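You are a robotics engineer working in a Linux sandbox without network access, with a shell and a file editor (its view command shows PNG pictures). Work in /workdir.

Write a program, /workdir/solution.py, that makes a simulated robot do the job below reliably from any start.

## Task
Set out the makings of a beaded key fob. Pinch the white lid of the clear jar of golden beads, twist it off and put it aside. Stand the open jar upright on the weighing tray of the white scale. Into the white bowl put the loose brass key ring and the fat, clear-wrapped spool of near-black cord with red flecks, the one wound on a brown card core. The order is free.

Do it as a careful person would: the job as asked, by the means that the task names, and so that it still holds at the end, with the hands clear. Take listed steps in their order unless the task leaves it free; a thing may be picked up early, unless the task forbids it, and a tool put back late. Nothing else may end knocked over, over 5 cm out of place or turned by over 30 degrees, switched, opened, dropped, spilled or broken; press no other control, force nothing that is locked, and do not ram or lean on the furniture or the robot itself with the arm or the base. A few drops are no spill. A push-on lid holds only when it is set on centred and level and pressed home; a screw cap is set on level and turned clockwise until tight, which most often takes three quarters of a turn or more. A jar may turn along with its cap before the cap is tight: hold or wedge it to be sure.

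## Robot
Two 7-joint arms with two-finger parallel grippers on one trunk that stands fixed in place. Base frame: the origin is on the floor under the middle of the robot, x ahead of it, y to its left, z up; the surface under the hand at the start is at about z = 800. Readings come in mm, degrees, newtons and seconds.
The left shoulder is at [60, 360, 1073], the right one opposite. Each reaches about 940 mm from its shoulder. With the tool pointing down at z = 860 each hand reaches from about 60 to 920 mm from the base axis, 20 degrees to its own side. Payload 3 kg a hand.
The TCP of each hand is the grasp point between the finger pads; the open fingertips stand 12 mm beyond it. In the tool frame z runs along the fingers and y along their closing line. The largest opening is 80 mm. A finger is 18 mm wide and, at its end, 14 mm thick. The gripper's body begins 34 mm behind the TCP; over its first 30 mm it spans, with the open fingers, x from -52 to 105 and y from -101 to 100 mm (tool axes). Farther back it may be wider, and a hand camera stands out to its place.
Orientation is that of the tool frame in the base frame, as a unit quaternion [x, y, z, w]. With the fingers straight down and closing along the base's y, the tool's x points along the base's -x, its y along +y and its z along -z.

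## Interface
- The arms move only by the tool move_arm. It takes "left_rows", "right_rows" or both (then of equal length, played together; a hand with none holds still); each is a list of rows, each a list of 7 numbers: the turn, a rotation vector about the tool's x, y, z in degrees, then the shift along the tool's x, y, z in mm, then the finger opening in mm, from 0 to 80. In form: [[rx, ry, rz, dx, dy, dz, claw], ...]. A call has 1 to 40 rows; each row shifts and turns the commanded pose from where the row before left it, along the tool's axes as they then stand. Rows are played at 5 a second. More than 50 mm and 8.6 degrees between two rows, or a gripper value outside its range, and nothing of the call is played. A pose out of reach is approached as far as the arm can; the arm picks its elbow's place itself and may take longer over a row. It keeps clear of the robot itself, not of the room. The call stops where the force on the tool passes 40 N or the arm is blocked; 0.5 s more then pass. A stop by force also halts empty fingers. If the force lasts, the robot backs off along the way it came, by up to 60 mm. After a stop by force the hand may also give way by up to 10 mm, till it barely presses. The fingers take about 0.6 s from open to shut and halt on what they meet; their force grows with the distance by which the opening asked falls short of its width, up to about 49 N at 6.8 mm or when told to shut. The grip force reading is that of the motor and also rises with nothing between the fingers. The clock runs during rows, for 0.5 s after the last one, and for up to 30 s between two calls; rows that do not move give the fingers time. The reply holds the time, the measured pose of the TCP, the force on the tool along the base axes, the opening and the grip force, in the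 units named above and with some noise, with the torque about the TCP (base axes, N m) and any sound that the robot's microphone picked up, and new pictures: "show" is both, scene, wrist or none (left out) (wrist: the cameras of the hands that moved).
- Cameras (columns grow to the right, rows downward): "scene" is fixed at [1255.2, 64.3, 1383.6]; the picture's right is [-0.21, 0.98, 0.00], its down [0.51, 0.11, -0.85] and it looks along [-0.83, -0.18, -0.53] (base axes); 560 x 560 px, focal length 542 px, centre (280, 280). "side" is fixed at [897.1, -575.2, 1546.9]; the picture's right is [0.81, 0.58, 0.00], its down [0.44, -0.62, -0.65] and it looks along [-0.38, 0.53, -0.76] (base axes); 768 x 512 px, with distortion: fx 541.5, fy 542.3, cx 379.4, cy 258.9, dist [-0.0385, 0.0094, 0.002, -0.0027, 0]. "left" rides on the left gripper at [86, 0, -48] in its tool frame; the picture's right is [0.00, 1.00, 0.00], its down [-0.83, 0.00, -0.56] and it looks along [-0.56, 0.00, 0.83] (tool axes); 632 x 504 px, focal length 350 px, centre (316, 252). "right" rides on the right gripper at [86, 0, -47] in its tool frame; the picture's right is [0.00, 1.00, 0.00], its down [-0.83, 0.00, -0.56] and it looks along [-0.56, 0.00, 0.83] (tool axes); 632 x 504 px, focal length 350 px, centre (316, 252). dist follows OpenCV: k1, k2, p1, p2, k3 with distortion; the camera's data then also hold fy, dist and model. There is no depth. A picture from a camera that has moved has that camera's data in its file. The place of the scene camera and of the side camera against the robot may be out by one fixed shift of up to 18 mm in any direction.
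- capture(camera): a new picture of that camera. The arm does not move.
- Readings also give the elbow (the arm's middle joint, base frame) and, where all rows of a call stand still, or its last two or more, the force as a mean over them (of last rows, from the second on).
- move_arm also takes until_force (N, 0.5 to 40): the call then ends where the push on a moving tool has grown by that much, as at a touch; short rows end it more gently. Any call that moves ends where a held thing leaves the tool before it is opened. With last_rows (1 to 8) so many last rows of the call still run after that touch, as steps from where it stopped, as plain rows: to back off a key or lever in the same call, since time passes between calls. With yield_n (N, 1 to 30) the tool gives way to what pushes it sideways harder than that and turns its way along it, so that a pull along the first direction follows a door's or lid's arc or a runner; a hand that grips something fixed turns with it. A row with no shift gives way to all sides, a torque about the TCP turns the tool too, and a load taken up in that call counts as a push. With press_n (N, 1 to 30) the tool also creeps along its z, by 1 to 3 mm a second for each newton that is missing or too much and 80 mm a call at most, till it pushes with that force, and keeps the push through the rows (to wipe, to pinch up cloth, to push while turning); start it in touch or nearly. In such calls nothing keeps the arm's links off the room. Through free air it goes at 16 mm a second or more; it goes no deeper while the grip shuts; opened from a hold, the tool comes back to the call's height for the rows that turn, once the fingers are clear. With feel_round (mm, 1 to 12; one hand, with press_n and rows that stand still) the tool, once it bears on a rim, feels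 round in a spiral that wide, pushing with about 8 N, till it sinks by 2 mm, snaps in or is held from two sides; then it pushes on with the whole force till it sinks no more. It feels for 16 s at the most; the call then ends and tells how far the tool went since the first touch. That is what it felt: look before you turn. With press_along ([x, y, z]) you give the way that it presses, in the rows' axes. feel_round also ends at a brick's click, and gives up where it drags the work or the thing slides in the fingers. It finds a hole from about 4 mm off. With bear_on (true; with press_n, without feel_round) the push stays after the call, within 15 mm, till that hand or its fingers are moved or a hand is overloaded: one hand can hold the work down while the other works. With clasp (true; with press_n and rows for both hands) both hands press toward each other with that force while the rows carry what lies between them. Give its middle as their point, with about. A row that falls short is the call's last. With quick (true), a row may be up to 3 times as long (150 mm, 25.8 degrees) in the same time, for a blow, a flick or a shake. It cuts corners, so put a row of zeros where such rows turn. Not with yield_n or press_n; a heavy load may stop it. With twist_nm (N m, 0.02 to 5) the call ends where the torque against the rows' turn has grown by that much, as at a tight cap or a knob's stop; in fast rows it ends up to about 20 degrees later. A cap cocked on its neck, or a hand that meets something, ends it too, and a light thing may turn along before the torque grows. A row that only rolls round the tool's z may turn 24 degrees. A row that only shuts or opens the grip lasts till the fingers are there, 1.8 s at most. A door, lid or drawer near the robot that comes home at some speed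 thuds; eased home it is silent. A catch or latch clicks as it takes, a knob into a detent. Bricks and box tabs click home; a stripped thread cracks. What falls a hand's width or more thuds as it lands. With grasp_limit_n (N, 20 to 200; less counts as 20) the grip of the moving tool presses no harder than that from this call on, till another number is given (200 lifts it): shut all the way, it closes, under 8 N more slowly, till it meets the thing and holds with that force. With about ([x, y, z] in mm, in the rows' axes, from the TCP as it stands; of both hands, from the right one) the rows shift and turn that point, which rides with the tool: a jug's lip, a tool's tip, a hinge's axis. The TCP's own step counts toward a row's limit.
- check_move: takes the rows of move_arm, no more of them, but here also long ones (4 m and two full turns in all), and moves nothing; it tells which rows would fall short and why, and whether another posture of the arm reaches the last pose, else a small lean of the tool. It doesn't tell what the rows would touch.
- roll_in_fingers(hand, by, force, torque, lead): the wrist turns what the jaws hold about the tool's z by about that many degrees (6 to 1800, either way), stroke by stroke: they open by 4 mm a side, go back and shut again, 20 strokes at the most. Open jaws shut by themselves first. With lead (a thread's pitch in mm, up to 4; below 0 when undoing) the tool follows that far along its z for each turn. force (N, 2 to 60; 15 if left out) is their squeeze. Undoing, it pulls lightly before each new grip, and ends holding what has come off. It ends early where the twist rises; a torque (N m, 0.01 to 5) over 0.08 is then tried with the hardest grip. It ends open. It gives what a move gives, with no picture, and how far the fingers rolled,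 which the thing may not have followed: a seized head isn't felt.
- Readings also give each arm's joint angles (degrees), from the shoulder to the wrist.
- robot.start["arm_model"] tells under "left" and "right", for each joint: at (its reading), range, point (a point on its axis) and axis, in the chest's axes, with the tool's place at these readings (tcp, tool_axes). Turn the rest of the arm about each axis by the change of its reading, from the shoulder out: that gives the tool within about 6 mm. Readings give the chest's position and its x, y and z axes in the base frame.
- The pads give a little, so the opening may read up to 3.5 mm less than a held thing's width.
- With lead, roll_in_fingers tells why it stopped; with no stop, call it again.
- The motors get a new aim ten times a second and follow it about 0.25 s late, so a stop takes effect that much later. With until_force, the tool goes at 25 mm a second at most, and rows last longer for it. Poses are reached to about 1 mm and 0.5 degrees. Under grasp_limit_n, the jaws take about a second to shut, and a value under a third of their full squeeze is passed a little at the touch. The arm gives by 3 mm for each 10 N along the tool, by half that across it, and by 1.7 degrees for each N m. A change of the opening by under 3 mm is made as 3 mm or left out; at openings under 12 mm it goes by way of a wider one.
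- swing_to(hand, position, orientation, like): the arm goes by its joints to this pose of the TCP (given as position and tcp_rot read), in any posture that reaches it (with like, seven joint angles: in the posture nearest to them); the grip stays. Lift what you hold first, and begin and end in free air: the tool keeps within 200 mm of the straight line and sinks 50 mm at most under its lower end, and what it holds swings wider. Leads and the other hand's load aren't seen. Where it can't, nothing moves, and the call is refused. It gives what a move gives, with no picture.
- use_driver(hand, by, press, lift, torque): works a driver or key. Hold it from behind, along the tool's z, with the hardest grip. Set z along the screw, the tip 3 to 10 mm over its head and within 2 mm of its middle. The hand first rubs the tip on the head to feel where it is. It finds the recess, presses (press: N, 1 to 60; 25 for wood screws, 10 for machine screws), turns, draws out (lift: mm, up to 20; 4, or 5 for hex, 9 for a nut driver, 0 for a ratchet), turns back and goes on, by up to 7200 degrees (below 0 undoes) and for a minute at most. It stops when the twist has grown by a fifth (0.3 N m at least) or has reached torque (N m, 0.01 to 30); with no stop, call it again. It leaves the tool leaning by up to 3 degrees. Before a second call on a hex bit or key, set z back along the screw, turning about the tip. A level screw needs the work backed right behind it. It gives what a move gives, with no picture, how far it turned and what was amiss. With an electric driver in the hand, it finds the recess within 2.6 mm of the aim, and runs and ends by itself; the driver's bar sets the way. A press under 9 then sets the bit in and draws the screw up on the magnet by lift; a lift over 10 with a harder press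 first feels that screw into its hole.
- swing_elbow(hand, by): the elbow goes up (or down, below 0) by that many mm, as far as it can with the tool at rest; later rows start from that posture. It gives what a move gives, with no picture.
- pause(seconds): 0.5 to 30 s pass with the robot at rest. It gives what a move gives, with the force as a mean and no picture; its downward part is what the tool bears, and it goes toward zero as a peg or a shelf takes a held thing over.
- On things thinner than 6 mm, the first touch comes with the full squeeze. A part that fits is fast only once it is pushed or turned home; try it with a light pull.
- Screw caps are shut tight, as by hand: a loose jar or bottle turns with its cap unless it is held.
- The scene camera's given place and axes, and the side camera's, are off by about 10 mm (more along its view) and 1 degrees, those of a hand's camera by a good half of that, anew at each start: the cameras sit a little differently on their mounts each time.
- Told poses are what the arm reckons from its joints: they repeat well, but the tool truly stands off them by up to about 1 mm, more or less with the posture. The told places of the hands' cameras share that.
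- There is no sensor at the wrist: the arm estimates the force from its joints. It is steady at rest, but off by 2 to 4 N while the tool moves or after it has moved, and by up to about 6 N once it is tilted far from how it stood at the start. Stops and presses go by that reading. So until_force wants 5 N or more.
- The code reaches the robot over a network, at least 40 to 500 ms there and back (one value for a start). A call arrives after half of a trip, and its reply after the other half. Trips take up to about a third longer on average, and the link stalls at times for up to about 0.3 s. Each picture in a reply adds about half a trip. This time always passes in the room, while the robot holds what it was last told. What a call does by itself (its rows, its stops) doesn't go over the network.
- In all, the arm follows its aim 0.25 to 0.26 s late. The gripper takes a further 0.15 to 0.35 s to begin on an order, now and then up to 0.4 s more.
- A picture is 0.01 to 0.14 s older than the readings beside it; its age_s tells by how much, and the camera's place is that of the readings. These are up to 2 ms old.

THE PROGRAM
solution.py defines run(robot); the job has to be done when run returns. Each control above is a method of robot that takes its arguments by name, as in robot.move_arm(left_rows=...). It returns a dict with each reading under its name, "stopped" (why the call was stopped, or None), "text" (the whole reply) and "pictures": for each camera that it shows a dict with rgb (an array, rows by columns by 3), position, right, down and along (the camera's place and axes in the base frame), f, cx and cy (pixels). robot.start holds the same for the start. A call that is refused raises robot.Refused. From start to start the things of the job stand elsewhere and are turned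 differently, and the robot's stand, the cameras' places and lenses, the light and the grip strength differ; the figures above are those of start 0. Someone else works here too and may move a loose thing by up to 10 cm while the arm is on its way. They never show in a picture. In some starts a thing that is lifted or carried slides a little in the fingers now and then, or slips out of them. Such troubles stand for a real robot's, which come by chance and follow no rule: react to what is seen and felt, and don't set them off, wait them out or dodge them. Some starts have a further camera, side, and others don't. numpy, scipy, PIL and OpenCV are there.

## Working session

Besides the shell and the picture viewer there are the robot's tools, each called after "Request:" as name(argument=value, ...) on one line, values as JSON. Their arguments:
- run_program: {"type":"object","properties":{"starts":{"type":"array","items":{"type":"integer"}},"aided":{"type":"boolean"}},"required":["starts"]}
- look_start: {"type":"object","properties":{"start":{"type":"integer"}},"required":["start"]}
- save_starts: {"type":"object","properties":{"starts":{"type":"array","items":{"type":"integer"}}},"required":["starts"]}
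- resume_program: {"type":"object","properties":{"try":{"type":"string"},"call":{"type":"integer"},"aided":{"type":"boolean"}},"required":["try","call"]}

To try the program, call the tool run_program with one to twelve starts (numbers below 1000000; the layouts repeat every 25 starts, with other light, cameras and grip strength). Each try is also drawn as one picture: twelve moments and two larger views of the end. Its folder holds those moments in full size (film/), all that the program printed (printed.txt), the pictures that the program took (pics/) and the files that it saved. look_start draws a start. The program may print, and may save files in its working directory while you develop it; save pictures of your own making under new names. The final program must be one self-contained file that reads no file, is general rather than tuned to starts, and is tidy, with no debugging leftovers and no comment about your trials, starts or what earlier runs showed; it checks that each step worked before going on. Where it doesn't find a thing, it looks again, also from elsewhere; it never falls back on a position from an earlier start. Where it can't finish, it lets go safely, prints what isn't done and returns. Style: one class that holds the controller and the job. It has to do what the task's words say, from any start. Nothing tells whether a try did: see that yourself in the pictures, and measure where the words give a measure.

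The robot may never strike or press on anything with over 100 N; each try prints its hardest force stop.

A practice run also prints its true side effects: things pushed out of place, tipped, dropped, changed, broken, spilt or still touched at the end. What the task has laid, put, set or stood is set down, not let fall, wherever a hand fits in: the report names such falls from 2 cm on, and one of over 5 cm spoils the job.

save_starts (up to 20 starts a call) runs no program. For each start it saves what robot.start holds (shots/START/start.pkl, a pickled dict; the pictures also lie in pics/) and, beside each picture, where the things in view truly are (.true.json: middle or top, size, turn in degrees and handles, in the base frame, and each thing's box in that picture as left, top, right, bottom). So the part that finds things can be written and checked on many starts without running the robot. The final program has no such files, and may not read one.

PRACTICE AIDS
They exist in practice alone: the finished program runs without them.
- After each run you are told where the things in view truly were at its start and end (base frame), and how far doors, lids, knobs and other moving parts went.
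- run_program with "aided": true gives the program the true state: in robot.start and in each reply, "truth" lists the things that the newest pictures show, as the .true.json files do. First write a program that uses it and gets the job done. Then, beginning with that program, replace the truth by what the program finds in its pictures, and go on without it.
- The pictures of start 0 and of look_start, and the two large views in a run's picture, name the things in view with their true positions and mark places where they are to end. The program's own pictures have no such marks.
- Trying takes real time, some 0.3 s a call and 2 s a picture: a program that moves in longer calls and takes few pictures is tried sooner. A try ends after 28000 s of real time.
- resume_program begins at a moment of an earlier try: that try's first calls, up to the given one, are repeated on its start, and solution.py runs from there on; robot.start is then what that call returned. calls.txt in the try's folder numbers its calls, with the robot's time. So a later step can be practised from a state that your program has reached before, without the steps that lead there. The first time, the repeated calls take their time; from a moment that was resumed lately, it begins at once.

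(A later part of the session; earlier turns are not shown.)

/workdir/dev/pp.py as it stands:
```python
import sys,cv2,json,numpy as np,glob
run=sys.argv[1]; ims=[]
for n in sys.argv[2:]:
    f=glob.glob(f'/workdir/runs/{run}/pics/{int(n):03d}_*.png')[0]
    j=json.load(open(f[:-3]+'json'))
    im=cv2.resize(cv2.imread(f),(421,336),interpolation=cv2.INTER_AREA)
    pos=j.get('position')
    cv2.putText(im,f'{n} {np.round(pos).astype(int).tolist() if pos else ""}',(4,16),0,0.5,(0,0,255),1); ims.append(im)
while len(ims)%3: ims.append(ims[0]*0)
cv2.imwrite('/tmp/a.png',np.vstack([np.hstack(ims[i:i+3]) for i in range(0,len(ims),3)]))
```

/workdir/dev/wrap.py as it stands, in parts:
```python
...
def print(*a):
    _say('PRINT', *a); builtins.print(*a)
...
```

```bash
cd /workdir && python3 dev/pp.py 060_start205 105 107 110 120 123 125
```

```text
(no output)
```

View /tmp/a.png

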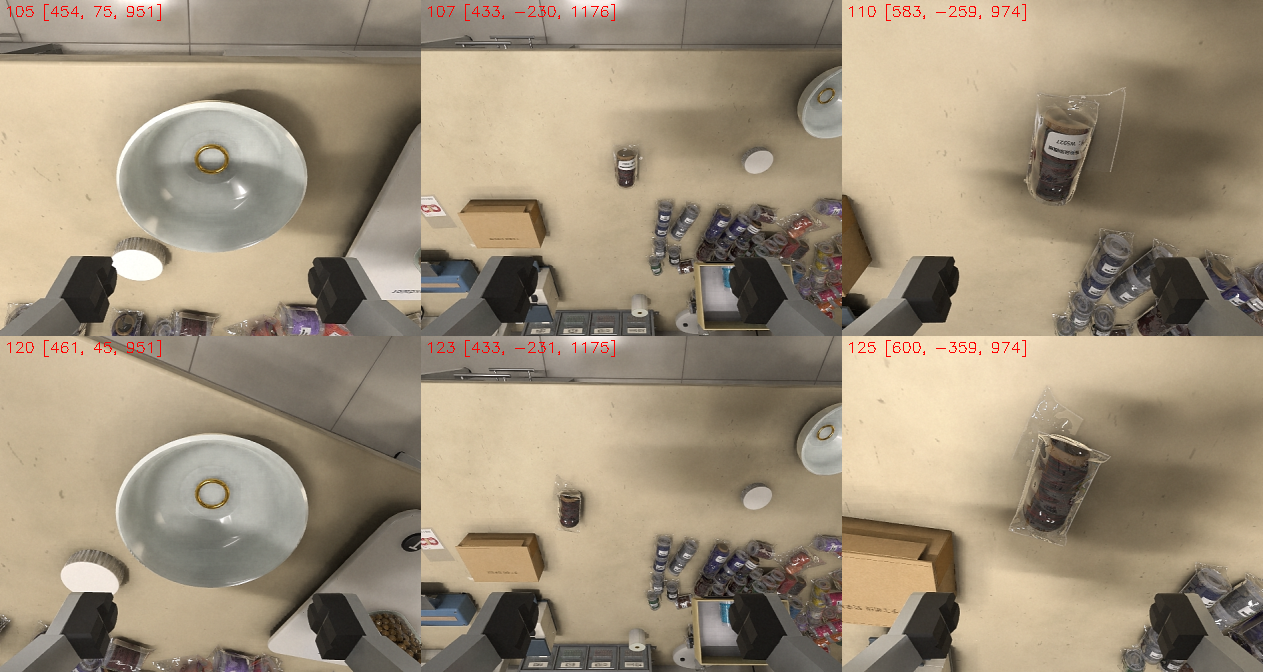

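```bash
cd /workdir && cp dev/core.py dev/core_v61.py && cp dev/core.py solution.py && python3 -m py_compile solution.py && awk 'length>120' solution.py | wc -l && diff dev/core_v60.py solution.py; grep -n white_disc solution.py
```

```text
0
371a372
>         """The white band round the neck, over a body of gold. The mouth shows white only on the scale."""
375c376,377
<                 band, inside = self.rings(view, xy, z, [22.5, 24, 25.5]), self.rings(view, xy, z, [6, 12, 17])
---
>                 band, mouth = (self.rings(view, xy, z, radii) for radii in ([21, 22.5, 24, 25.5], [6, 12, 16.5]))
>                 neck = self.white(band).any(0) & (~self.white(mouth)[-1] | (base == PAN))
377,379c379,380
<                 if (self.on_scale(xy) == (base == PAN) and (base == PAN or not self.white_disc(view, xy, z))
<                         and self.share(band.blue.max(0) > 0.06, band.seen[1]) > 0.38
<                         and self.share(inside.blue < -0.12, inside.seen) < 0.88
---
>                 if (self.on_scale(xy) == (base == PAN) and self.share(neck, band.seen[2]) > 0.46
>                         and self.share(mouth.blue < -0.12, mouth.seen) < 0.88
326:    def white_disc(self, view, xy, z):
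342:            if self.white_disc(view, xy, top) and (step == CLOSE or self.share(view.maps[..., 0] < -0.1, body) > 0.1):
368:            if self.white_disc(view, xy, top) and self.share(self.foreign(beyond) < 1.2, beyond.seen) > 0.4:
```

Request:
run_program(starts=[203])

```text
start 203: the program ran to its end; ended at 214 s after 106 calls; force stops 0; side effects: none; picture: runs/061_start203/film.png
truly, at the start (base frame, mm): bead jar middle [616.0, -234.0, 846.0], turned 105.0 degrees; wrapped red and teal spool middle [661.0, -331.0, 818.0], turned -90.0 degrees; bead bowl top [562.0, 0.0, 807.0], turned -68.0 degrees; brass key ring middle [590.0, -111.0, 802.0], turned 96.0 degrees; bench scale pan top [628.0, 190.0, 818.0], turned -90.0 degrees; bead jar lid middle [616.0, -234.0, 889.0], turned 105.0 degrees; bench scale middle [610.0, 190.0, 809.0], turned -90.0 degrees; wrapped coral spool middle [788.0, 136.0, 814.0], turned 72.0 degrees; wrapped lilac spool middle [777.0, 92.0, 814.0], turned 174.0 degrees; bench scale tare button middle [524.0, 135.0, 819.0], slid to -0.0 (shut 0.0, open 2.0); sea blue cord spool middle [882.0, -53.0, 956.0], turned -90.0 degrees; iceland blue cord spool middle [853.0, -52.0, 922.0], turned -90.0 degrees; bead bowl middle [562.0, 0.0, 823.0], turned -68.0 degrees; wrapped ivory spool middle [804.0, 244.0, 814.0], turned 46.0 degrees; blossom twin pack middle [835.0, 189.0, 814.0], turned -52.0 degrees; wave blue cord spool middle [882.0, -82.0, 956.0], turned -90.0 degrees
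truly, at the end (base frame, mm): bead jar middle [628.0, 192.0, 864.0], turned 41.0 degrees; wrapped red and teal spool middle [544.0, 15.0, 834.0], turned -86.0 degrees; bead bowl top [562.0, 0.0, 807.0], turned -68.0 degrees; brass key ring middle [562.0, 1.0, 809.0], turned -8.0 degrees; bench scale pan top [628.0, 190.0, 818.0], turned -90.0 degrees; bead jar lid middle [572.0, -402.0, 807.0], turned -146.0 degrees; order card middle [570.0, 620.0, 800.0], turned -94.0 degrees
truly, parts that move: bench scale tare button slides from 0 (shut) to 2 (open) mm: -0 at the start, -0 to -0 on the way, -0 at the end; mailing box lid turns from 0 (shut) to 115 (open) degrees: -0 at the start, -0 to -0 on the way, -0 at the end
Done: the lid twisted off and put aside
Done: the open jar on the scale
Done: the key ring in the bowl
Done: the spool in the bowl
```

Request:
run_program(starts=[215,216,217,218,219,220,221,222,223,224,225,226])

```text
start 215: the program ran to its end; ended at 207 s after 111 calls; force stops 0; side effects: none; picture: runs/062_start215/film.png
truly, at the start (base frame, mm): bead jar middle [636.0, -260.0, 846.0], turned -88.0 degrees; wrapped red and teal spool middle [761.0, -281.0, 818.0], turned -90.0 degrees; bead bowl top [645.0, 33.0, 807.0], turned 18.0 degrees; brass key ring middle [618.0, -66.0, 802.0], turned -32.0 degrees; bench scale pan top [728.0, 240.0, 818.0], turned -90.0 degrees; bead jar lid middle [636.0, -260.0, 889.0], turned -88.0 degrees; bench scale tare button middle [624.0, 185.0, 819.0], slid to -0.0 (shut 0.0, open 2.0); bead bowl middle [645.0, 33.0, 823.0], turned 18.0 degrees; bench scale middle [710.0, 240.0, 809.0], turned -90.0 degrees
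truly, at the end (base frame, mm): bead jar middle [724.0, 234.0, 864.0], turned -177.0 degrees; wrapped red and teal spool middle [634.0, 42.0, 840.0], turned -100.0 degrees; bead bowl top [644.0, 33.0, 807.0], turned 19.0 degrees; brass key ring middle [643.0, 34.0, 809.0], turned -108.0 degrees; bench scale pan top [728.0, 240.0, 818.0], turned -90.0 degrees; bead jar lid middle [667.0, -374.0, 807.0], turned 23.0 degrees
truly, parts that move: bench scale tare button slides from 0 (shut) to 2 (open) mm: -0 at the start, -0 to -0 on the way, -0 at the end; mailing box lid turns from 0 (shut) to 115 (open) degrees: -0 at the start, -0 to -0 on the way, -0 at the end
Done: the lid twisted off and put aside
Done: the open jar on the scale
Done: the key ring in the bowl
Done: the spool in the bowl

start 216: the program ran to its end; ended at 221 s after 108 calls; force stops 0; side effects: none; picture: runs/062_start216/film.png
truly, at the start (base frame, mm): bead jar middle [633.0, -258.0, 846.0], turned -59.0 degrees; wrapped red and teal spool middle [761.0, -331.0, 818.0], turned -90.0 degrees; bead bowl top [682.0, -21.0, 807.0], turned 66.0 degrees; brass key ring middle [711.0, -126.0, 802.0], turned -142.0 degrees; bench scale pan top [728.0, 190.0, 818.0], turned -90.0 degrees; bead jar lid middle [633.0, -258.0, 889.0], turned -59.0 degrees; bench scale tare button middle [624.0, 135.0, 819.0], slid to -0.0 (shut 0.0, open 2.0); bead bowl middle [682.0, -21.0, 823.0], turned 66.0 degrees; bench scale middle [710.0, 190.0, 809.0], turned -90.0 degrees; wrapped lilac spool middle [877.0, 92.0, 814.0], turned 174.0 degrees; wrapped coral spool middle [888.0, 136.0, 814.0], turned 72.0 degrees; iceland blue cord spool middle [953.0, -52.0, 922.0],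 turned -90.0 degrees; sea blue cord spool middle [982.0, -53.0, 956.0], turned -90.0 degrees; prussian blue cord spool middle [953.0, -82.0, 922.0], turned -90.0 degrees; wrapped dusky rose spool middle [899.0, -42.0, 815.0], turned -17.0 degrees; wave blue cord spool middle [982.0, -82.0, 956.0], turned -90.0 degrees
truly, at the end (base frame, mm): bead jar middle [728.0, 204.0, 864.0], turned -146.0 degrees; wrapped red and teal spool middle [673.0, -12.0, 840.0], turned -99.0 degrees; bead bowl top [682.0, -21.0, 807.0], turned 66.0 degrees; brass key ring middle [681.0, -19.0, 809.0], turned 112.0 degrees; bench scale pan top [728.0, 190.0, 818.0], turned -90.0 degrees; bead jar lid middle [665.0, -402.0, 807.0], turned 51.0 degrees; order card middle [670.0, 620.0, 800.0], turned -94.0 degrees
truly, parts that move: bench scale tare button slides from 0 (shut) to 2 (open) mm: -0 at the start, -0 to -0 on the way, -0 at the end; mailing box lid turns from 0 (shut) to 115 (open) degrees: -0 at the start, -0 to -0 on the way, -0 at the end
Done: the lid twisted off and put aside
Done: the open jar on the scale
Done: the key ring in the bowl
Done: the spool in the bowl

start 217: the program ran to its end; ended at 220 s after 107 calls; force stops 0; side effects: none; picture: runs/062_start217/film.png
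truly, at the start (base frame, mm): bead jar middle [690.0, -85.0, 846.0], turned 29.0 degrees; wrapped red and teal spool middle [661.0, -281.0, 818.0], turned -90.0 degrees; bead bowl top [567.0, 60.0, 807.0], turned -49.0 degrees; brass key ring middle [605.0, -73.0, 802.0], turned 86.0 degrees; bench scale pan top [628.0, 240.0, 818.0], turned -90.0 degrees; bead jar lid middle [690.0, -85.0, 889.0], turned 29.0 degrees; bench scale middle [610.0, 240.0, 809.0], turned -90.0 degrees; bench scale tare button middle [524.0, 185.0, 819.0], slid to -0.0 (shut 0.0, open 2.0); jade blue cord spool middle [853.0, -91.0, 922.0], turned -90.0 degrees; whale-fall blue cord spool middle [853.0, -61.0, 922.0], turned -90.0 degrees; kraft sample tray middle [870.0, -70.0, 944.0], turned -90.0 degrees; navy twin pack middle [812.0, -210.0, 814.0], turned -93.0 degrees; moonlight blue cord spool middle [882.0, -62.0, 956.0], turned -90.0 degrees; bead bowl middle [567.0, 60.0, 823.0], turned -49.0 degrees; slate twin pack middle [820.0, -164.0, 814.0], turned -110.0 degrees; prussian blue cord spool middle [853.0, -32.0, 922.0], turned -90.0 degrees
truly, at the end (base frame, mm): bead jar middle [623.0, 235.0, 864.0], turned -66.0 degrees; wrapped red and teal spool middle [556.0, 69.0, 839.0], turned -106.0 degrees; bead bowl top [567.0, 60.0, 807.0], turned -49.0 degrees; brass key ring middle [565.0, 61.0, 809.0], turned -21.0 degrees; bench scale pan top [628.0, 240.0, 818.0], turned -90.0 degrees; bead jar lid middle [574.0, -355.0, 807.0], turned 139.0 degrees; order card middle [570.0, 670.0, 800.0], turned -94.0 degrees; bench scale middle [610.0, 240.0, 809.0], turned -90.0 degrees; bench scale tare button middle [524.0, 185.0, 819.0], slid to -0.0 (shut 0.0, open 2.0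); sponge middle [570.0, -750.0, 816.0]
truly, parts that move: bench scale tare button slides from 0 (shut) to 2 (open) mm: -0 at the start, -0 to -0 on the way, -0 at the end; mailing box lid turns from 0 (shut) to 115 (open) degrees: -0 at the start, -0 to -0 on the way, -0 at the end
Done: the lid twisted off and put aside
Done: the open jar on the scale
Done: the key ring in the bowl
Done: the spool in the bowl

start 218: the program ran to its end; ended at 220 s after 108 calls; force stops 0; side effects: none; picture: runs/062_start218/film.png
truly, at the start (base frame, mm): bead jar middle [713.0, -242.0, 846.0], turned 100.0 degrees; wrapped red and teal spool middle [761.0, -331.0, 818.0], turned -90.0 degrees; bead bowl top [652.0, -5.0, 807.0], turned 138.0 degrees; brass key ring middle [611.0, -117.0, 802.0], turned 169.0 degrees; bench scale pan top [728.0, 190.0, 818.0], turned -90.0 degrees; bench scale tare button middle [624.0, 135.0, 819.0], slid to -0.0 (shut 0.0, open 2.0); bench scale middle [710.0, 190.0, 809.0], turned -90.0 degrees; bead bowl middle [652.0, -5.0, 823.0], turned 138.0 degrees; bead jar lid middle [713.0, -242.0, 889.0], turned 100.0 degrees; wrapped lilac spool middle [877.0, 91.0, 814.0], turned 174.0 degrees; wrapped coral spool middle [888.0, 136.0, 814.0], turned 72.0 degrees; wrapped ivory spool middle [904.0, 243.0, 814.0], turned 46.0 degrees; blossom twin pack middle [935.0, 189.0, 814.0], turned -52.0 degrees; empty bobbin middle [885.0, 345.0, 822.0], turned 110.0 degrees; iceland blue cord spool middle [953.0, -52.0, 922.0], turned -90.0 degrees; clear pack of orange cord middle [937.0, 64.0, 815.0], turned -90.0 degrees
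truly, at the end (base frame, mm): bead jar middle [722.0, 206.0, 864.0], turned 10.0 degrees; wrapped red and teal spool middle [641.0, 5.0, 840.0], turned -98.0 degrees; bead bowl top [652.0, -5.0, 807.0], turned 138.0 degrees; brass key ring middle [652.0, -5.0, 809.0], turned 98.0 degrees; bench scale pan top [728.0, 190.0, 818.0], turned -90.0 degrees; bead jar lid middle [663.0, -403.0, 807.0], turned -153.0 degrees; order card middle [670.0, 620.0, 800.0], turned -94.0 degrees
truly, parts that move: bench scale tare button slides from 0 (shut) to 2 (open) mm: -0 at the start, -0 to -0 on the way, -0 at the end; mailing box lid turns from 0 (shut) to 115 (open) degrees: -0 at the start, -0 to -0 on the way, -0 at the end
Done: the lid twisted off and put aside
Done: the open jar on the scale
Done: the key ring in the bowl
Done: the spool in the bowl

start 219: the program ran to its end; ended at 245 s after 129 calls; force stops 0; side effects: none; picture: runs/062_start219/film.png
truly, at the start (base frame, mm): bead jar middle [581.0, -131.0, 846.0], turned 126.0 degrees; wrapped red and teal spool middle [711.0, -281.0, 818.0], turned -90.0 degrees; bead bowl top [648.0, 64.0, 807.0], turned -127.0 degrees; brass key ring middle [562.0, -40.0, 802.0], turned 169.0 degrees; bench scale pan top [678.0, 240.0, 818.0], turned -90.0 degrees; bead jar lid middle [581.0, -131.0, 889.0], turned 126.0 degrees; bench scale tare button middle [574.0, 185.0, 819.0], slid to -0.0 (shut 0.0, open 2.0); bench scale middle [660.0, 240.0, 809.0], turned -90.0 degrees; navy twin pack middle [862.0, -211.0, 814.0], turned -93.0 degrees; bead bowl middle [648.0, 64.0, 823.0], turned -127.0 degrees; slate twin pack middle [870.0, -164.0, 814.0], turned -110.0 degrees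; jade blue cord spool middle [903.0, -91.0, 922.0], turned -90.0 degrees; wrapped coral spool middle [838.0, 186.0, 814.0], turned 72.0 degrees; wrapped lilac spool middle [827.0, 141.0, 814.0], turned 174.0 degrees; mailing box lid middle [856.0, -550.0, 842.0], turned to -0.0 degrees (shut 0.0, open 115.0); whale-fall blue cord spool middle [903.0, -61.0, 922.0], turned -90.0 degrees
truly, at the end (base frame, mm): bead jar middle [679.0, 239.0, 864.0], turned 45.0 degrees; wrapped red and teal spool middle [631.0, 74.0, 835.0], turned -95.0 degrees; bead bowl top [648.0, 64.0, 807.0], turned -128.0 degrees; brass key ring middle [646.0, 63.0, 809.0], turned 177.0 degrees; bench scale pan top [678.0, 240.0, 818.0], turned -90.0 degrees; order card middle [620.0, 670.0, 800.0], turned -94.0 degrees; bead jar lid middle [605.0, -232.0, 807.0], turned -128.0 degrees; bench scale tare button middle [574.0, 185.0, 819.0], slid to -0.0 (shut 0.0, open 2.0); bench scale middle [660.0, 240.0, 809.0], turned -90.0 degrees
truly, parts that move: bench scale tare button slides from 0 (shut) to 2 (open) mm: -0 at the start, -0 to -0 on the way, -0 at the end; mailing box lid turns from 0 (shut) to 115 (open) degrees: -0 at the start, -0 to -0 on the way, -0 at the end
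Trouble: the ring slipped out of the fingers.
Done: the lid twisted off and put aside
Done: the open jar on the scale
Done: the key ring in the bowl
Done: the spool in the bowl

start 220: the program ran to its end; ended at 235 s after 125 calls; force stops 0; side effects: none; picture: runs/062_start220/film.png
truly, at the start (base frame, mm): bead jar middle [727.0, -8.0, 846.0], turned -93.0 degrees; wrapped red and teal spool middle [661.0, -281.0, 818.0], turned -90.0 degrees; bead bowl top [594.0, 47.0, 807.0], turned -52.0 degrees; brass key ring middle [527.0, -60.0, 802.0], turned 47.0 degrees; bench scale pan top [628.0, 240.0, 818.0], turned -90.0 degrees; bench scale tare button middle [524.0, 185.0, 819.0], slid to -0.0 (shut 0.0, open 2.0); bench scale middle [610.0, 240.0, 809.0], turned -90.0 degrees; bead bowl middle [594.0, 47.0, 823.0], turned -52.0 degrees; bead jar lid middle [727.0, -8.0, 889.0], turned -93.0 degrees; wrapped lilac spool middle [777.0, 141.0, 814.0], turned 174.0 degrees; wrapped coral spool middle [788.0, 186.0, 814.0], turned 72.0 degrees; wrapped ivory spool middle [804.0, 293.0, 814.0], turned 46.0 degrees; blossom twin pack middle [835.0, 239.0, 814.0], turned -52.0 degrees; empty bobbin middle [785.0, 395.0, 822.0], turned 110.0 degrees; blue cord cone middle [855.0, 350.0, 862.0], turned -90.0 degrees; iceland blue cord spool middle [853.0, -2.0, 922.0], turned -90.0 degrees
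truly, at the end (base frame, mm): bead jar middle [628.0, 236.0, 864.0], turned -178.0 degrees; wrapped red and teal spool middle [583.0, 57.0, 840.0], turned -101.0 degrees; bead bowl top [594.0, 47.0, 807.0], turned -52.0 degrees; brass key ring middle [593.0, 47.0, 809.0], turned -11.0 degrees; bench scale pan top [628.0, 240.0, 818.0], turned -90.0 degrees; order card middle [570.0, 670.0, 800.0], turned -94.0 degrees; bead jar lid middle [552.0, -234.0, 807.0], turned 19.0 degrees; bench scale middle [610.0, 240.0, 809.0], turned -90.0 degrees; bench scale tare button middle [524.0, 185.0, 819.0], slid to -0.0 (shut 0.0, open 2.0); sponge middle [570.0, -750.0, 816.0]
truly, parts that move: bench scale tare button slides from 0 (shut) to 2 (open) mm: -0 at the start, -0 to -0 on the way, -0 at the end; mailing box lid turns from 0 (shut) to 115 (open) degrees: -0 at the start, -0 to -0 on the way, -0 at the end
Trouble: the open jar slipped out of the fingers.
Done: the lid twisted off and put aside
Done: the open jar on the scale
Done: the key ring in the bowl
Done: the spool in the bowl

start 221: the program ran to its end; ended at 246 s after 112 calls; force stops 0; side effects: none; picture: runs/062_start221/film.png
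truly, at the start (base frame, mm): bead jar middle [617.0, -213.0, 846.0], turned 174.0 degrees; wrapped red and teal spool middle [711.0, -281.0, 818.0], turned -90.0 degrees; bead bowl top [626.0, 73.0, 807.0], turned 72.0 degrees; brass key ring middle [610.0, -48.0, 802.0], turned -158.0 degrees; bench scale pan top [678.0, 240.0, 818.0], turned -90.0 degrees; bench scale tare button middle [574.0, 185.0, 819.0], slid to -0.0 (shut 0.0, open 2.0); bead jar lid middle [617.0, -213.0, 889.0], turned 174.0 degrees; bead bowl middle [626.0, 73.0, 823.0], turned 72.0 degrees; bench scale middle [660.0, 240.0, 809.0], turned -90.0 degrees; wrapped lilac spool middle [827.0, 142.0, 814.0], turned 174.0 degrees; wrapped coral spool middle [838.0, 186.0, 814.0], turned 72.0 degrees
truly, at the end (base frame, mm): bead jar middle [675.0, 241.0, 864.0], turned 99.0 degrees; wrapped red and teal spool middle [616.0, 84.0, 839.0], turned -98.0 degrees; bead bowl top [626.0, 73.0, 807.0], turned 73.0 degrees; brass key ring middle [624.0, 74.0, 809.0], turned 119.0 degrees; bench scale pan top [678.0, 240.0, 818.0], turned -90.0 degrees; bead jar lid middle [615.0, -368.0, 807.0], turned -76.0 degrees; order card middle [620.0, 670.0, 800.0], turned -94.0 degrees; bench scale tare button middle [574.0, 185.0, 819.0], slid to -0.0 (shut 0.0, open 2.0); bench scale middle [660.0, 240.0, 809.0], turned -90.0 degrees
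truly, parts that move: bench scale tare button slides from 0 (shut) to 2 (open) mm: -0 at the start, -0 to -0 on the way, -0 at the end; mailing box lid turns from 0 (shut) to 115 (open) degrees: -0 at the start, -0 to -0 on the way, -0 at the end
Done: the lid twisted off and put aside
Done: the open jar on the scale
Done: the key ring in the bowl
Done: the spool in the bowl

start 222: the program ran to its end; ended at 237 s after 108 calls; force stops 0; side effects: none; picture: runs/062_start222/film.png
truly, at the start (base frame, mm): bead jar middle [673.0, -44.0, 846.0], turned -5.0 degrees; wrapped red and teal spool middle [661.0, -281.0, 818.0], turned -90.0 degrees; bead bowl top [648.0, 71.0, 807.0], turned 71.0 degrees; brass key ring middle [610.0, -74.0, 802.0], turned -82.0 degrees; bench scale pan top [628.0, 240.0, 818.0], turned -90.0 degrees; bead jar lid middle [673.0, -44.0, 889.0], turned -5.0 degrees; bench scale tare button middle [524.0, 185.0, 819.0], slid to -0.0 (shut 0.0, open 2.0); bench scale middle [610.0, 240.0, 809.0], turned -90.0 degrees; bead bowl middle [648.0, 71.0, 823.0], turned 71.0 degrees; jade blue cord spool middle [853.0, -91.0, 922.0], turned -90.0 degrees; whale-fall blue cord spool middle [853.0, -61.0, 922.0], turned -90.0 degrees; prussian blue cord spool middle [853.0, -32.0, 922.0], turned -90.0 degrees; navy twin pack middle [812.0, -210.0, 814.0], turned -93.0 degrees; kraft sample tray middle [870.0, -70.0, 944.0], turned -90.0 degrees; moonlight blue cord spool middle [882.0, -62.0, 956.0], turned -90.0 degrees; slate twin pack middle [820.0, -164.0, 814.0], turned -110.0 degrees
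truly, at the end (base frame, mm): bead jar middle [631.0, 253.0, 864.0], turned -94.0 degrees; wrapped red and teal spool middle [630.0, 84.0, 834.0], turned -83.0 degrees; bead bowl top [649.0, 71.0, 807.0], turned 70.0 degrees; brass key ring middle [647.0, 72.0, 809.0], turned -158.0 degrees; bench scale pan top [628.0, 240.0, 818.0], turned -90.0 degrees; bead jar lid middle [558.0, -354.0, 807.0], turned 106.0 degrees; bench scale middle [610.0, 240.0, 809.0], turned -90.0 degrees; bench scale tare button middle [524.0, 185.0, 819.0], slid to -0.0 (shut 0.0, open 2.0); sponge middle [570.0, -750.0, 816.0]
truly, parts that move: bench scale tare button slides from 0 (shut) to 2 (open) mm: -0 at the start, -0 to -0 on the way, -0 at the end; mailing box lid turns from 0 (shut) to 115 (open) degrees: -0 at the start, -0 to -0 on the way, -0 at the end
Done: the lid twisted off and put aside
Done: the open jar on the scale
Done: the key ring in the bowl
Done: the spool in the bowl

start 223: the program ran to its end; ended at 211 s after 111 calls; force stops 0; side effects: none; picture: runs/062_start223/film.png
truly, at the start (base frame, mm): bead jar middle [578.0, -354.0, 846.0], turned 7.0 degrees; wrapped red and teal spool middle [711.0, -281.0, 818.0], turned -90.0 degrees; bead bowl top [693.0, 77.0, 807.0], turned 0.0 degrees; brass key ring middle [666.0, -30.0, 802.0], turned -164.0 degrees; bench scale pan top [678.0, 240.0, 818.0], turned -90.0 degrees; bead jar lid middle [578.0, -354.0, 889.0], turned 7.0 degrees; bench scale tare button middle [574.0, 185.0, 819.0], slid to -0.0 (shut 0.0, open 2.0); bench scale middle [660.0, 240.0, 809.0], turned -90.0 degrees; bead bowl middle [693.0, 77.0, 823.0], turned 0.0 degrees; wrapped lilac spool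 middle [827.0, 141.0, 814.0], turned 174.0 degrees; wrapped coral spool middle [838.0, 186.0, 814.0], turned 72.0 degrees; wrapped ivory spool middle [854.0, 293.0, 814.0], turned 46.0 degrees
truly, at the end (base frame, mm): bead jar middle [685.0, 238.0, 864.0], turned -86.0 degrees; wrapped red and teal spool middle [683.0, 87.0, 841.0], turned -108.0 degrees; bead bowl top [693.0, 77.0, 807.0], turned 0.0 degrees; brass key ring middle [693.0, 77.0, 809.0], turned 119.0 degrees; bench scale pan top [678.0, 240.0, 818.0], turned -90.0 degrees; order card middle [620.0, 670.0, 800.0], turned -94.0 degrees; bench scale tare button middle [574.0, 185.0, 819.0], slid to -0.0 (shut 0.0, open 2.0); bench scale middle [660.0, 240.0, 809.0], turned -90.0 degrees; bead jar lid middle [744.0, -407.0, 807.0], turned 117.0 degrees
truly, parts that move: bench scale tare button slides from 0 (shut) to 2 (open) mm: -0 at the start, -0 to -0 on the way, -0 at the end; mailing box lid turns from 0 (shut) to 115 (open) degrees: -0 at the start, -0 to -0 on the way, -0 at the end
Done: the lid twisted off and put aside
Done: the open jar on the scale
Done: the key ring in the bowl
Done: the spool in the bowl

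start 224: the program ran to its end; ended at 274 s after 129 calls; force stops 0; side effects: none; picture: runs/062_start224/film.png
truly, at the start (base frame, mm): bead jar middle [604.0, -269.0, 846.0], turned 140.0 degrees; wrapped red and teal spool middle [711.0, -281.0, 818.0], turned -90.0 degrees; bead bowl top [672.0, 48.0, 807.0], turned 167.0 degrees; brass key ring middle [663.0, -31.0, 802.0], turned 98.0 degrees; bench scale pan top [678.0, 240.0, 818.0], turned -90.0 degrees; bead jar lid middle [604.0, -269.0, 889.0], turned 140.0 degrees; bench scale tare button middle [574.0, 185.0, 819.0], slid to -0.0 (shut 0.0, open 2.0); bead bowl middle [672.0, 48.0, 823.0], turned 167.0 degrees; bench scale middle [660.0, 240.0, 809.0], turned -90.0 degrees; iceland blue cord spool middle [903.0, -2.0, 922.0], turned -90.0 degrees; wrapped lilac spool middle [827.0, 141.0, 814.0], turned 174.0 degrees; sea blue cord spool middle [932.0, -3.0, 956.0], turned -90.0 degrees; prussian blue cord spool middle [903.0, -32.0, 922.0], turned -90.0 degrees; wrapped coral spool middle [838.0, 186.0, 814.0], turned 72.0 degrees; wave blue cord spool middle [932.0, -32.0, 956.0], turned -90.0 degrees; whale-fall blue cord spool middle [903.0, -61.0, 922.0], turned -90.0 degrees
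truly, at the end (base frame, mm): bead jar middle [671.0, 233.0, 864.0], turned 66.0 degrees; wrapped red and teal spool middle [670.0, 59.0, 837.0], turned -114.0 degrees; bead bowl top [672.0, 50.0, 807.0], turned 167.0 degrees; brass key ring middle [670.0, 51.0, 809.0], turned 14.0 degrees; bench scale pan top [678.0, 240.0, 818.0], turned -90.0 degrees; bead jar lid middle [614.0, -399.0, 807.0], turned -110.0 degrees; order card middle [620.0, 670.0, 800.0], turned -94.0 degrees; bench scale tare button middle [574.0, 185.0, 819.0], slid to -0.0 (shut 0.0, open 2.0); bench scale middle [660.0, 240.0, 809.0], turned -90.0 degrees
truly, parts that move: bench scale tare button slides from 0 (shut) to 2 (open) mm: -0 at the start, -0 to -0 on the way, -0 at the end; mailing box lid turns from 0 (shut) to 115 (open) degrees: -0 at the start, -0 to -0 on the way, -0 at the end
Trouble: the fingers closed to 0 mm, which is not the spool.
Done: the lid twisted off and put aside
Done: the open jar on the scale
Done: the key ring in the bowl
Done: the spool in the bowl

start 225: the program ran to its end; ended at 226 s after 114 calls; force stops 0; side effects: none; picture: runs/062_start225/film.png
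truly, at the start (base frame, mm): bead jar middle [607.0, -393.0, 846.0], turned -58.0 degrees; wrapped red and teal spool middle [711.0, -331.0, 818.0], turned -90.0 degrees; bead bowl top [692.0, 10.0, 807.0], turned -104.0 degrees; brass key ring middle [543.0, -74.0, 802.0], turned 144.0 degrees; bench scale pan top [678.0, 190.0, 818.0], turned -90.0 degrees; bead jar lid middle [607.0, -393.0, 889.0], turned -58.0 degrees; bench scale tare button middle [574.0, 135.0, 819.0], slid to -0.0 (shut 0.0, open 2.0); bead bowl middle [692.0, 10.0, 823.0], turned -104.0 degrees; bench scale middle [660.0, 190.0, 809.0], turned -90.0 degrees; navy twin pack middle [862.0, -260.0, 814.0], turned -93.0 degrees; slate twin pack middle [870.0, -213.0, 814.0], turned -110.0 degrees; jade blue cord spool middle [903.0, -141.0, 922.0], turned -90.0 degrees; whale-fall blue cord spool middle [903.0, -111.0, 922.0], turned -90.0 degrees
truly, at the end (base frame, mm): bead jar middle [679.0, 186.0, 864.0], turned -143.0 degrees; wrapped red and teal spool middle [681.0, 21.0, 839.0], turned -102.0 degrees; bead bowl top [692.0, 10.0, 807.0], turned -104.0 degrees; brass key ring middle [691.0, 10.0, 809.0], turned 115.0 degrees; bench scale pan top [678.0, 190.0, 818.0], turned -90.0 degrees; order card middle [620.0, 620.0, 800.0], turned -94.0 degrees; bead jar lid middle [627.0, -254.0, 807.0], turned 51.0 degrees
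truly, parts that move: bench scale tare button slides from 0 (shut) to 2 (open) mm: -0 at the start, -0 to -0 on the way, -0 at the end; mailing box lid turns from 0 (shut) to 115 (open) degrees: -0 at the start, -0 to -0 on the way, -0 at the end
Done: the lid twisted off and put aside
Done: the open jar on the scale
Done: the key ring in the bowl
Done: the spool in the bowl

start 226: the program ran to its end; ended at 207 s after 114 calls; force stops 0; side effects: none; picture: runs/062_start226/film.png
truly, at the start (base frame, mm): bead jar middle [690.0, -250.0, 846.0], turned -15.0 degrees; wrapped red and teal spool middle [661.0, -331.0, 818.0], turned -90.0 degrees; bead bowl top [576.0, 15.0, 807.0], turned -150.0 degrees; brass key ring middle [513.0, -88.0, 802.0], turned 175.0 degrees; bench scale pan top [628.0, 190.0, 818.0], turned -90.0 degrees; bench scale tare button middle [524.0, 135.0, 819.0], slid to -0.0 (shut 0.0, open 2.0); bench scale middle [610.0, 190.0, 809.0], turned -90.0 degrees; bead bowl middle [576.0, 15.0, 823.0], turned -150.0 degrees; bead jar lid middle [690.0, -250.0, 889.0], turned -15.0 degrees; wrapped lilac spool middle [777.0, 91.0, 814.0], turned 174.0 degrees; wrapped coral spool middle [788.0, 136.0, 814.0], turned 72.0 degrees; wrapped ivory spool middle [804.0, 243.0, 814.0], turned 46.0 degrees; empty bobbin middle [785.0, 345.0, 822.0], turned 110.0 degrees; blossom twin pack middle [835.0, 189.0, 814.0], turned -52.0 degrees
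truly, at the end (base frame, mm): bead jar middle [628.0, 194.0, 864.0], turned -100.0 degrees; wrapped red and teal spool middle [565.0, 23.0, 840.0], turned -107.0 degrees; bead bowl top [576.0, 15.0, 807.0], turned -150.0 degrees; brass key ring middle [576.0, 15.0, 809.0], turned 116.0 degrees; bench scale pan top [628.0, 190.0, 818.0], turned -90.0 degrees; order card middle [570.0, 620.0, 800.0], turned -94.0 degrees; bead jar lid middle [565.0, -276.0, 807.0], turned 95.0 degrees
truly, parts that move: bench scale tare button slides from 0 (shut) to 2 (open) mm: -0 at the start, -0 to -0 on the way, -0 at the end; mailing box lid turns from 0 (shut) to 115 (open) degrees: -0 at the start, -0 to -0 on the way, -0 at the end
Done: the lid twisted off and put aside
Done: the open jar on the scale
Done: the key ring in the bowl
Done: the spool in the bowl
```

```bash
cd /workdir && python3 - <<'EOF'
import cv2,numpy as np,glob
t=[]
for s in range(215,227):
    f=sorted(glob.glob(f'runs/062_start{s}/film/*'))
    f=[x for x in f if x.endswith(('.png','.jpg'))]
    im=cv2.imread(f'runs/062_start{s}/film.png')[600:1000,120:520].copy() if not f else cv2.imread(f[11] if len(f)>11 else f[-1])
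    im=cv2.resize(im,(380,380),interpolation=cv2.INTER_AREA); cv2.putText(im,str(s),(4,20),0,0.7,(0,0,255),2); t.append(im)
print(f)
cv2.imwrite('/tmp/end.png',np.vstack([np.hstack(t[i:i+4]) for i in range(0,12,4)]))
EOF
N=$(ls runs/062_start224/pics | grep right.png | tail -11 | head -9 | cut -c1-3); python3 dev/pp.py 062_start224 $N
```

```text
['runs/062_start226/film/00_0s.png', 'runs/062_start226/film/01_18s.png', 'runs/062_start226/film/02_29s.png', 'runs/062_start226/film/03_49s.png', 'runs/062_start226/film/04_62s.png', 'runs/062_start226/film/05_87s.png', 'runs/062_start226/film/06_100s.png', 'runs/062_start226/film/07_119s.png', 'runs/062_start226/film/08_137s.png', 'runs/062_start226/film/09_166s.png', 'runs/062_start226/film/10_186s.png', 'runs/062_start226/film/11_207s.png']
```

View /tmp/end.png

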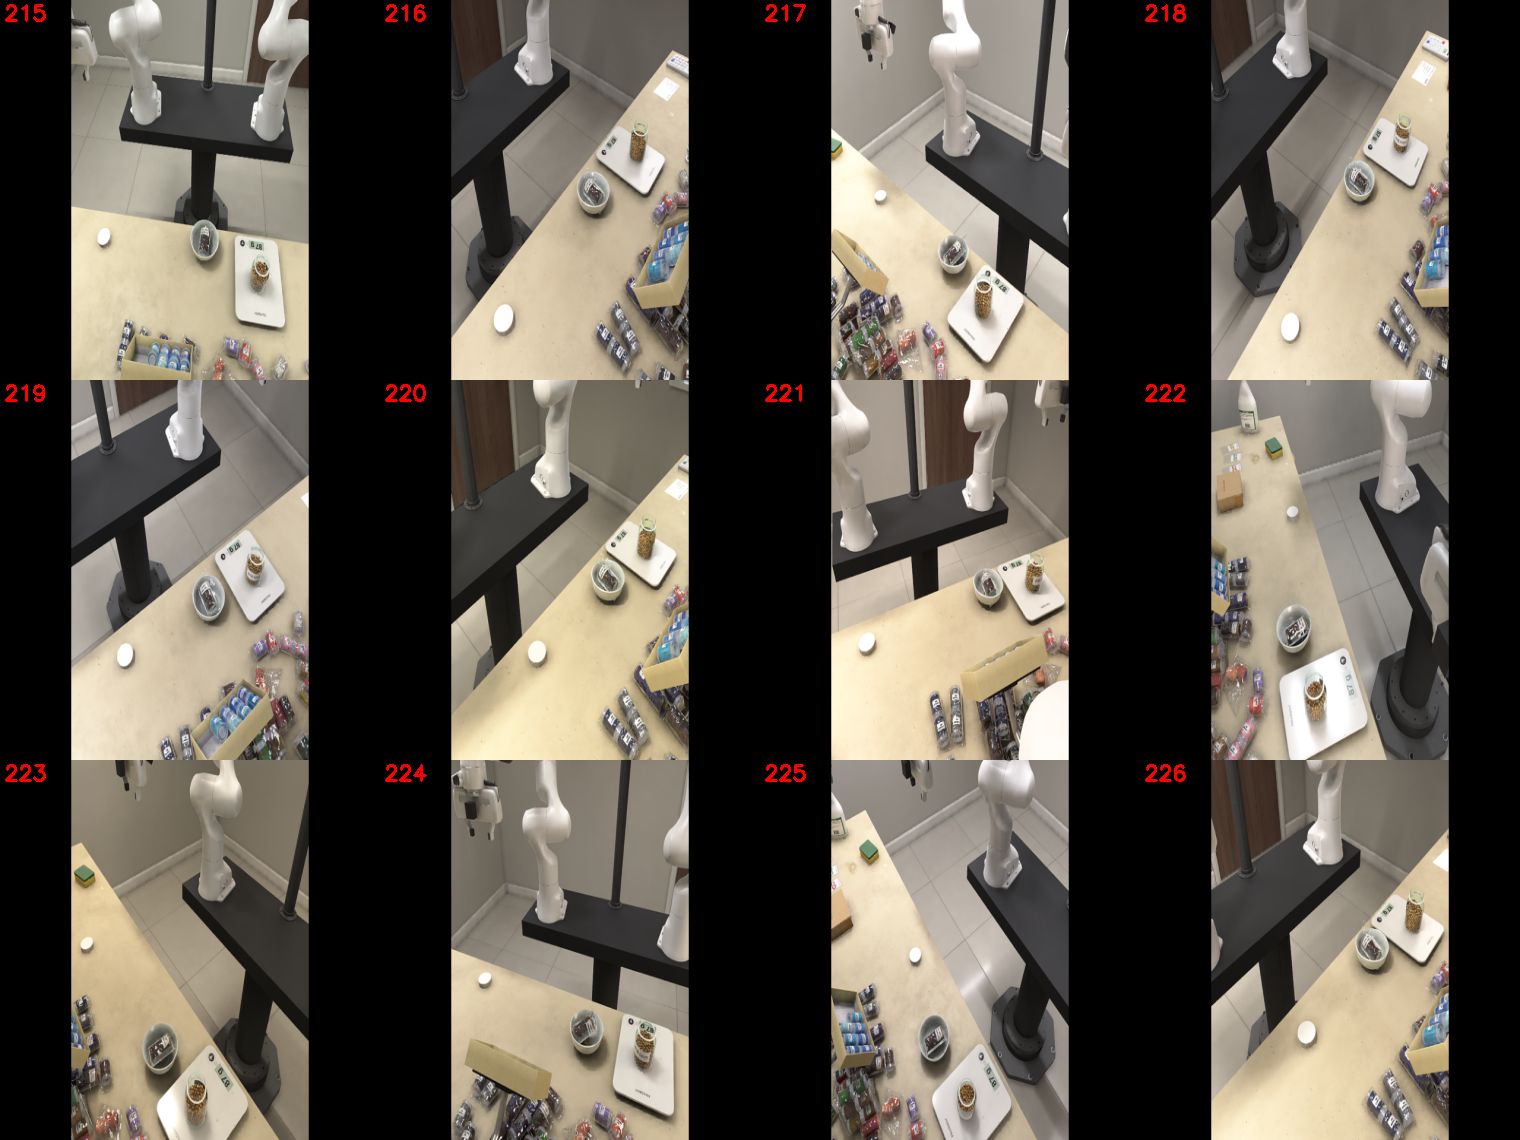

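View /tmp/a.png

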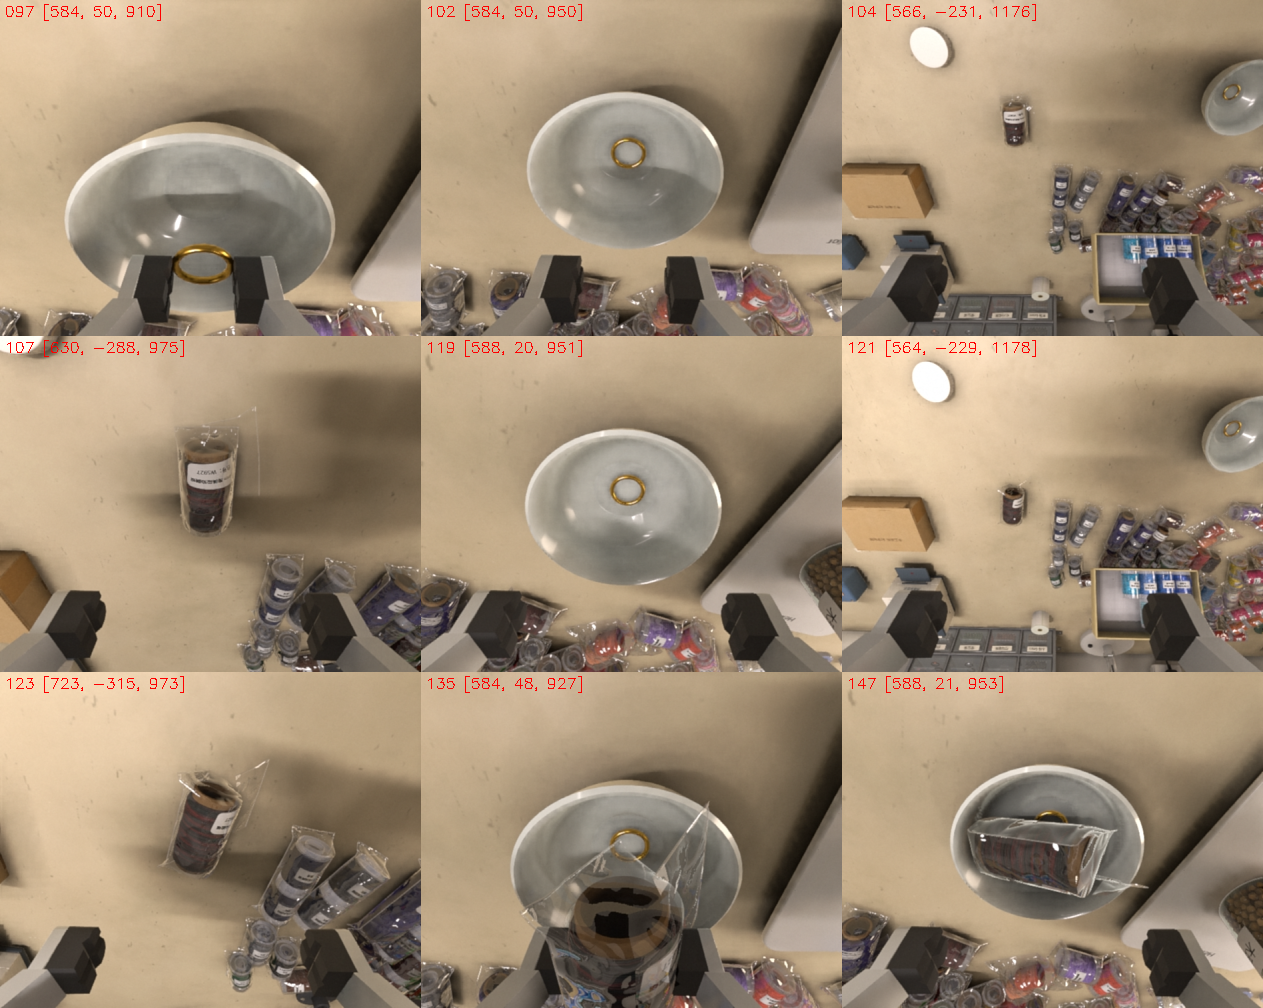

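```bash
cd /workdir && cmp solution.py runs/062_start226/solution.py && echo "final file is the tested one" && grep -nE "open\(|truth|imread|imwrite|pickle|^class |^def " solution.py
```

```text
final file is the tested one
43:class KeyFobJob:
883:def run(robot):
```

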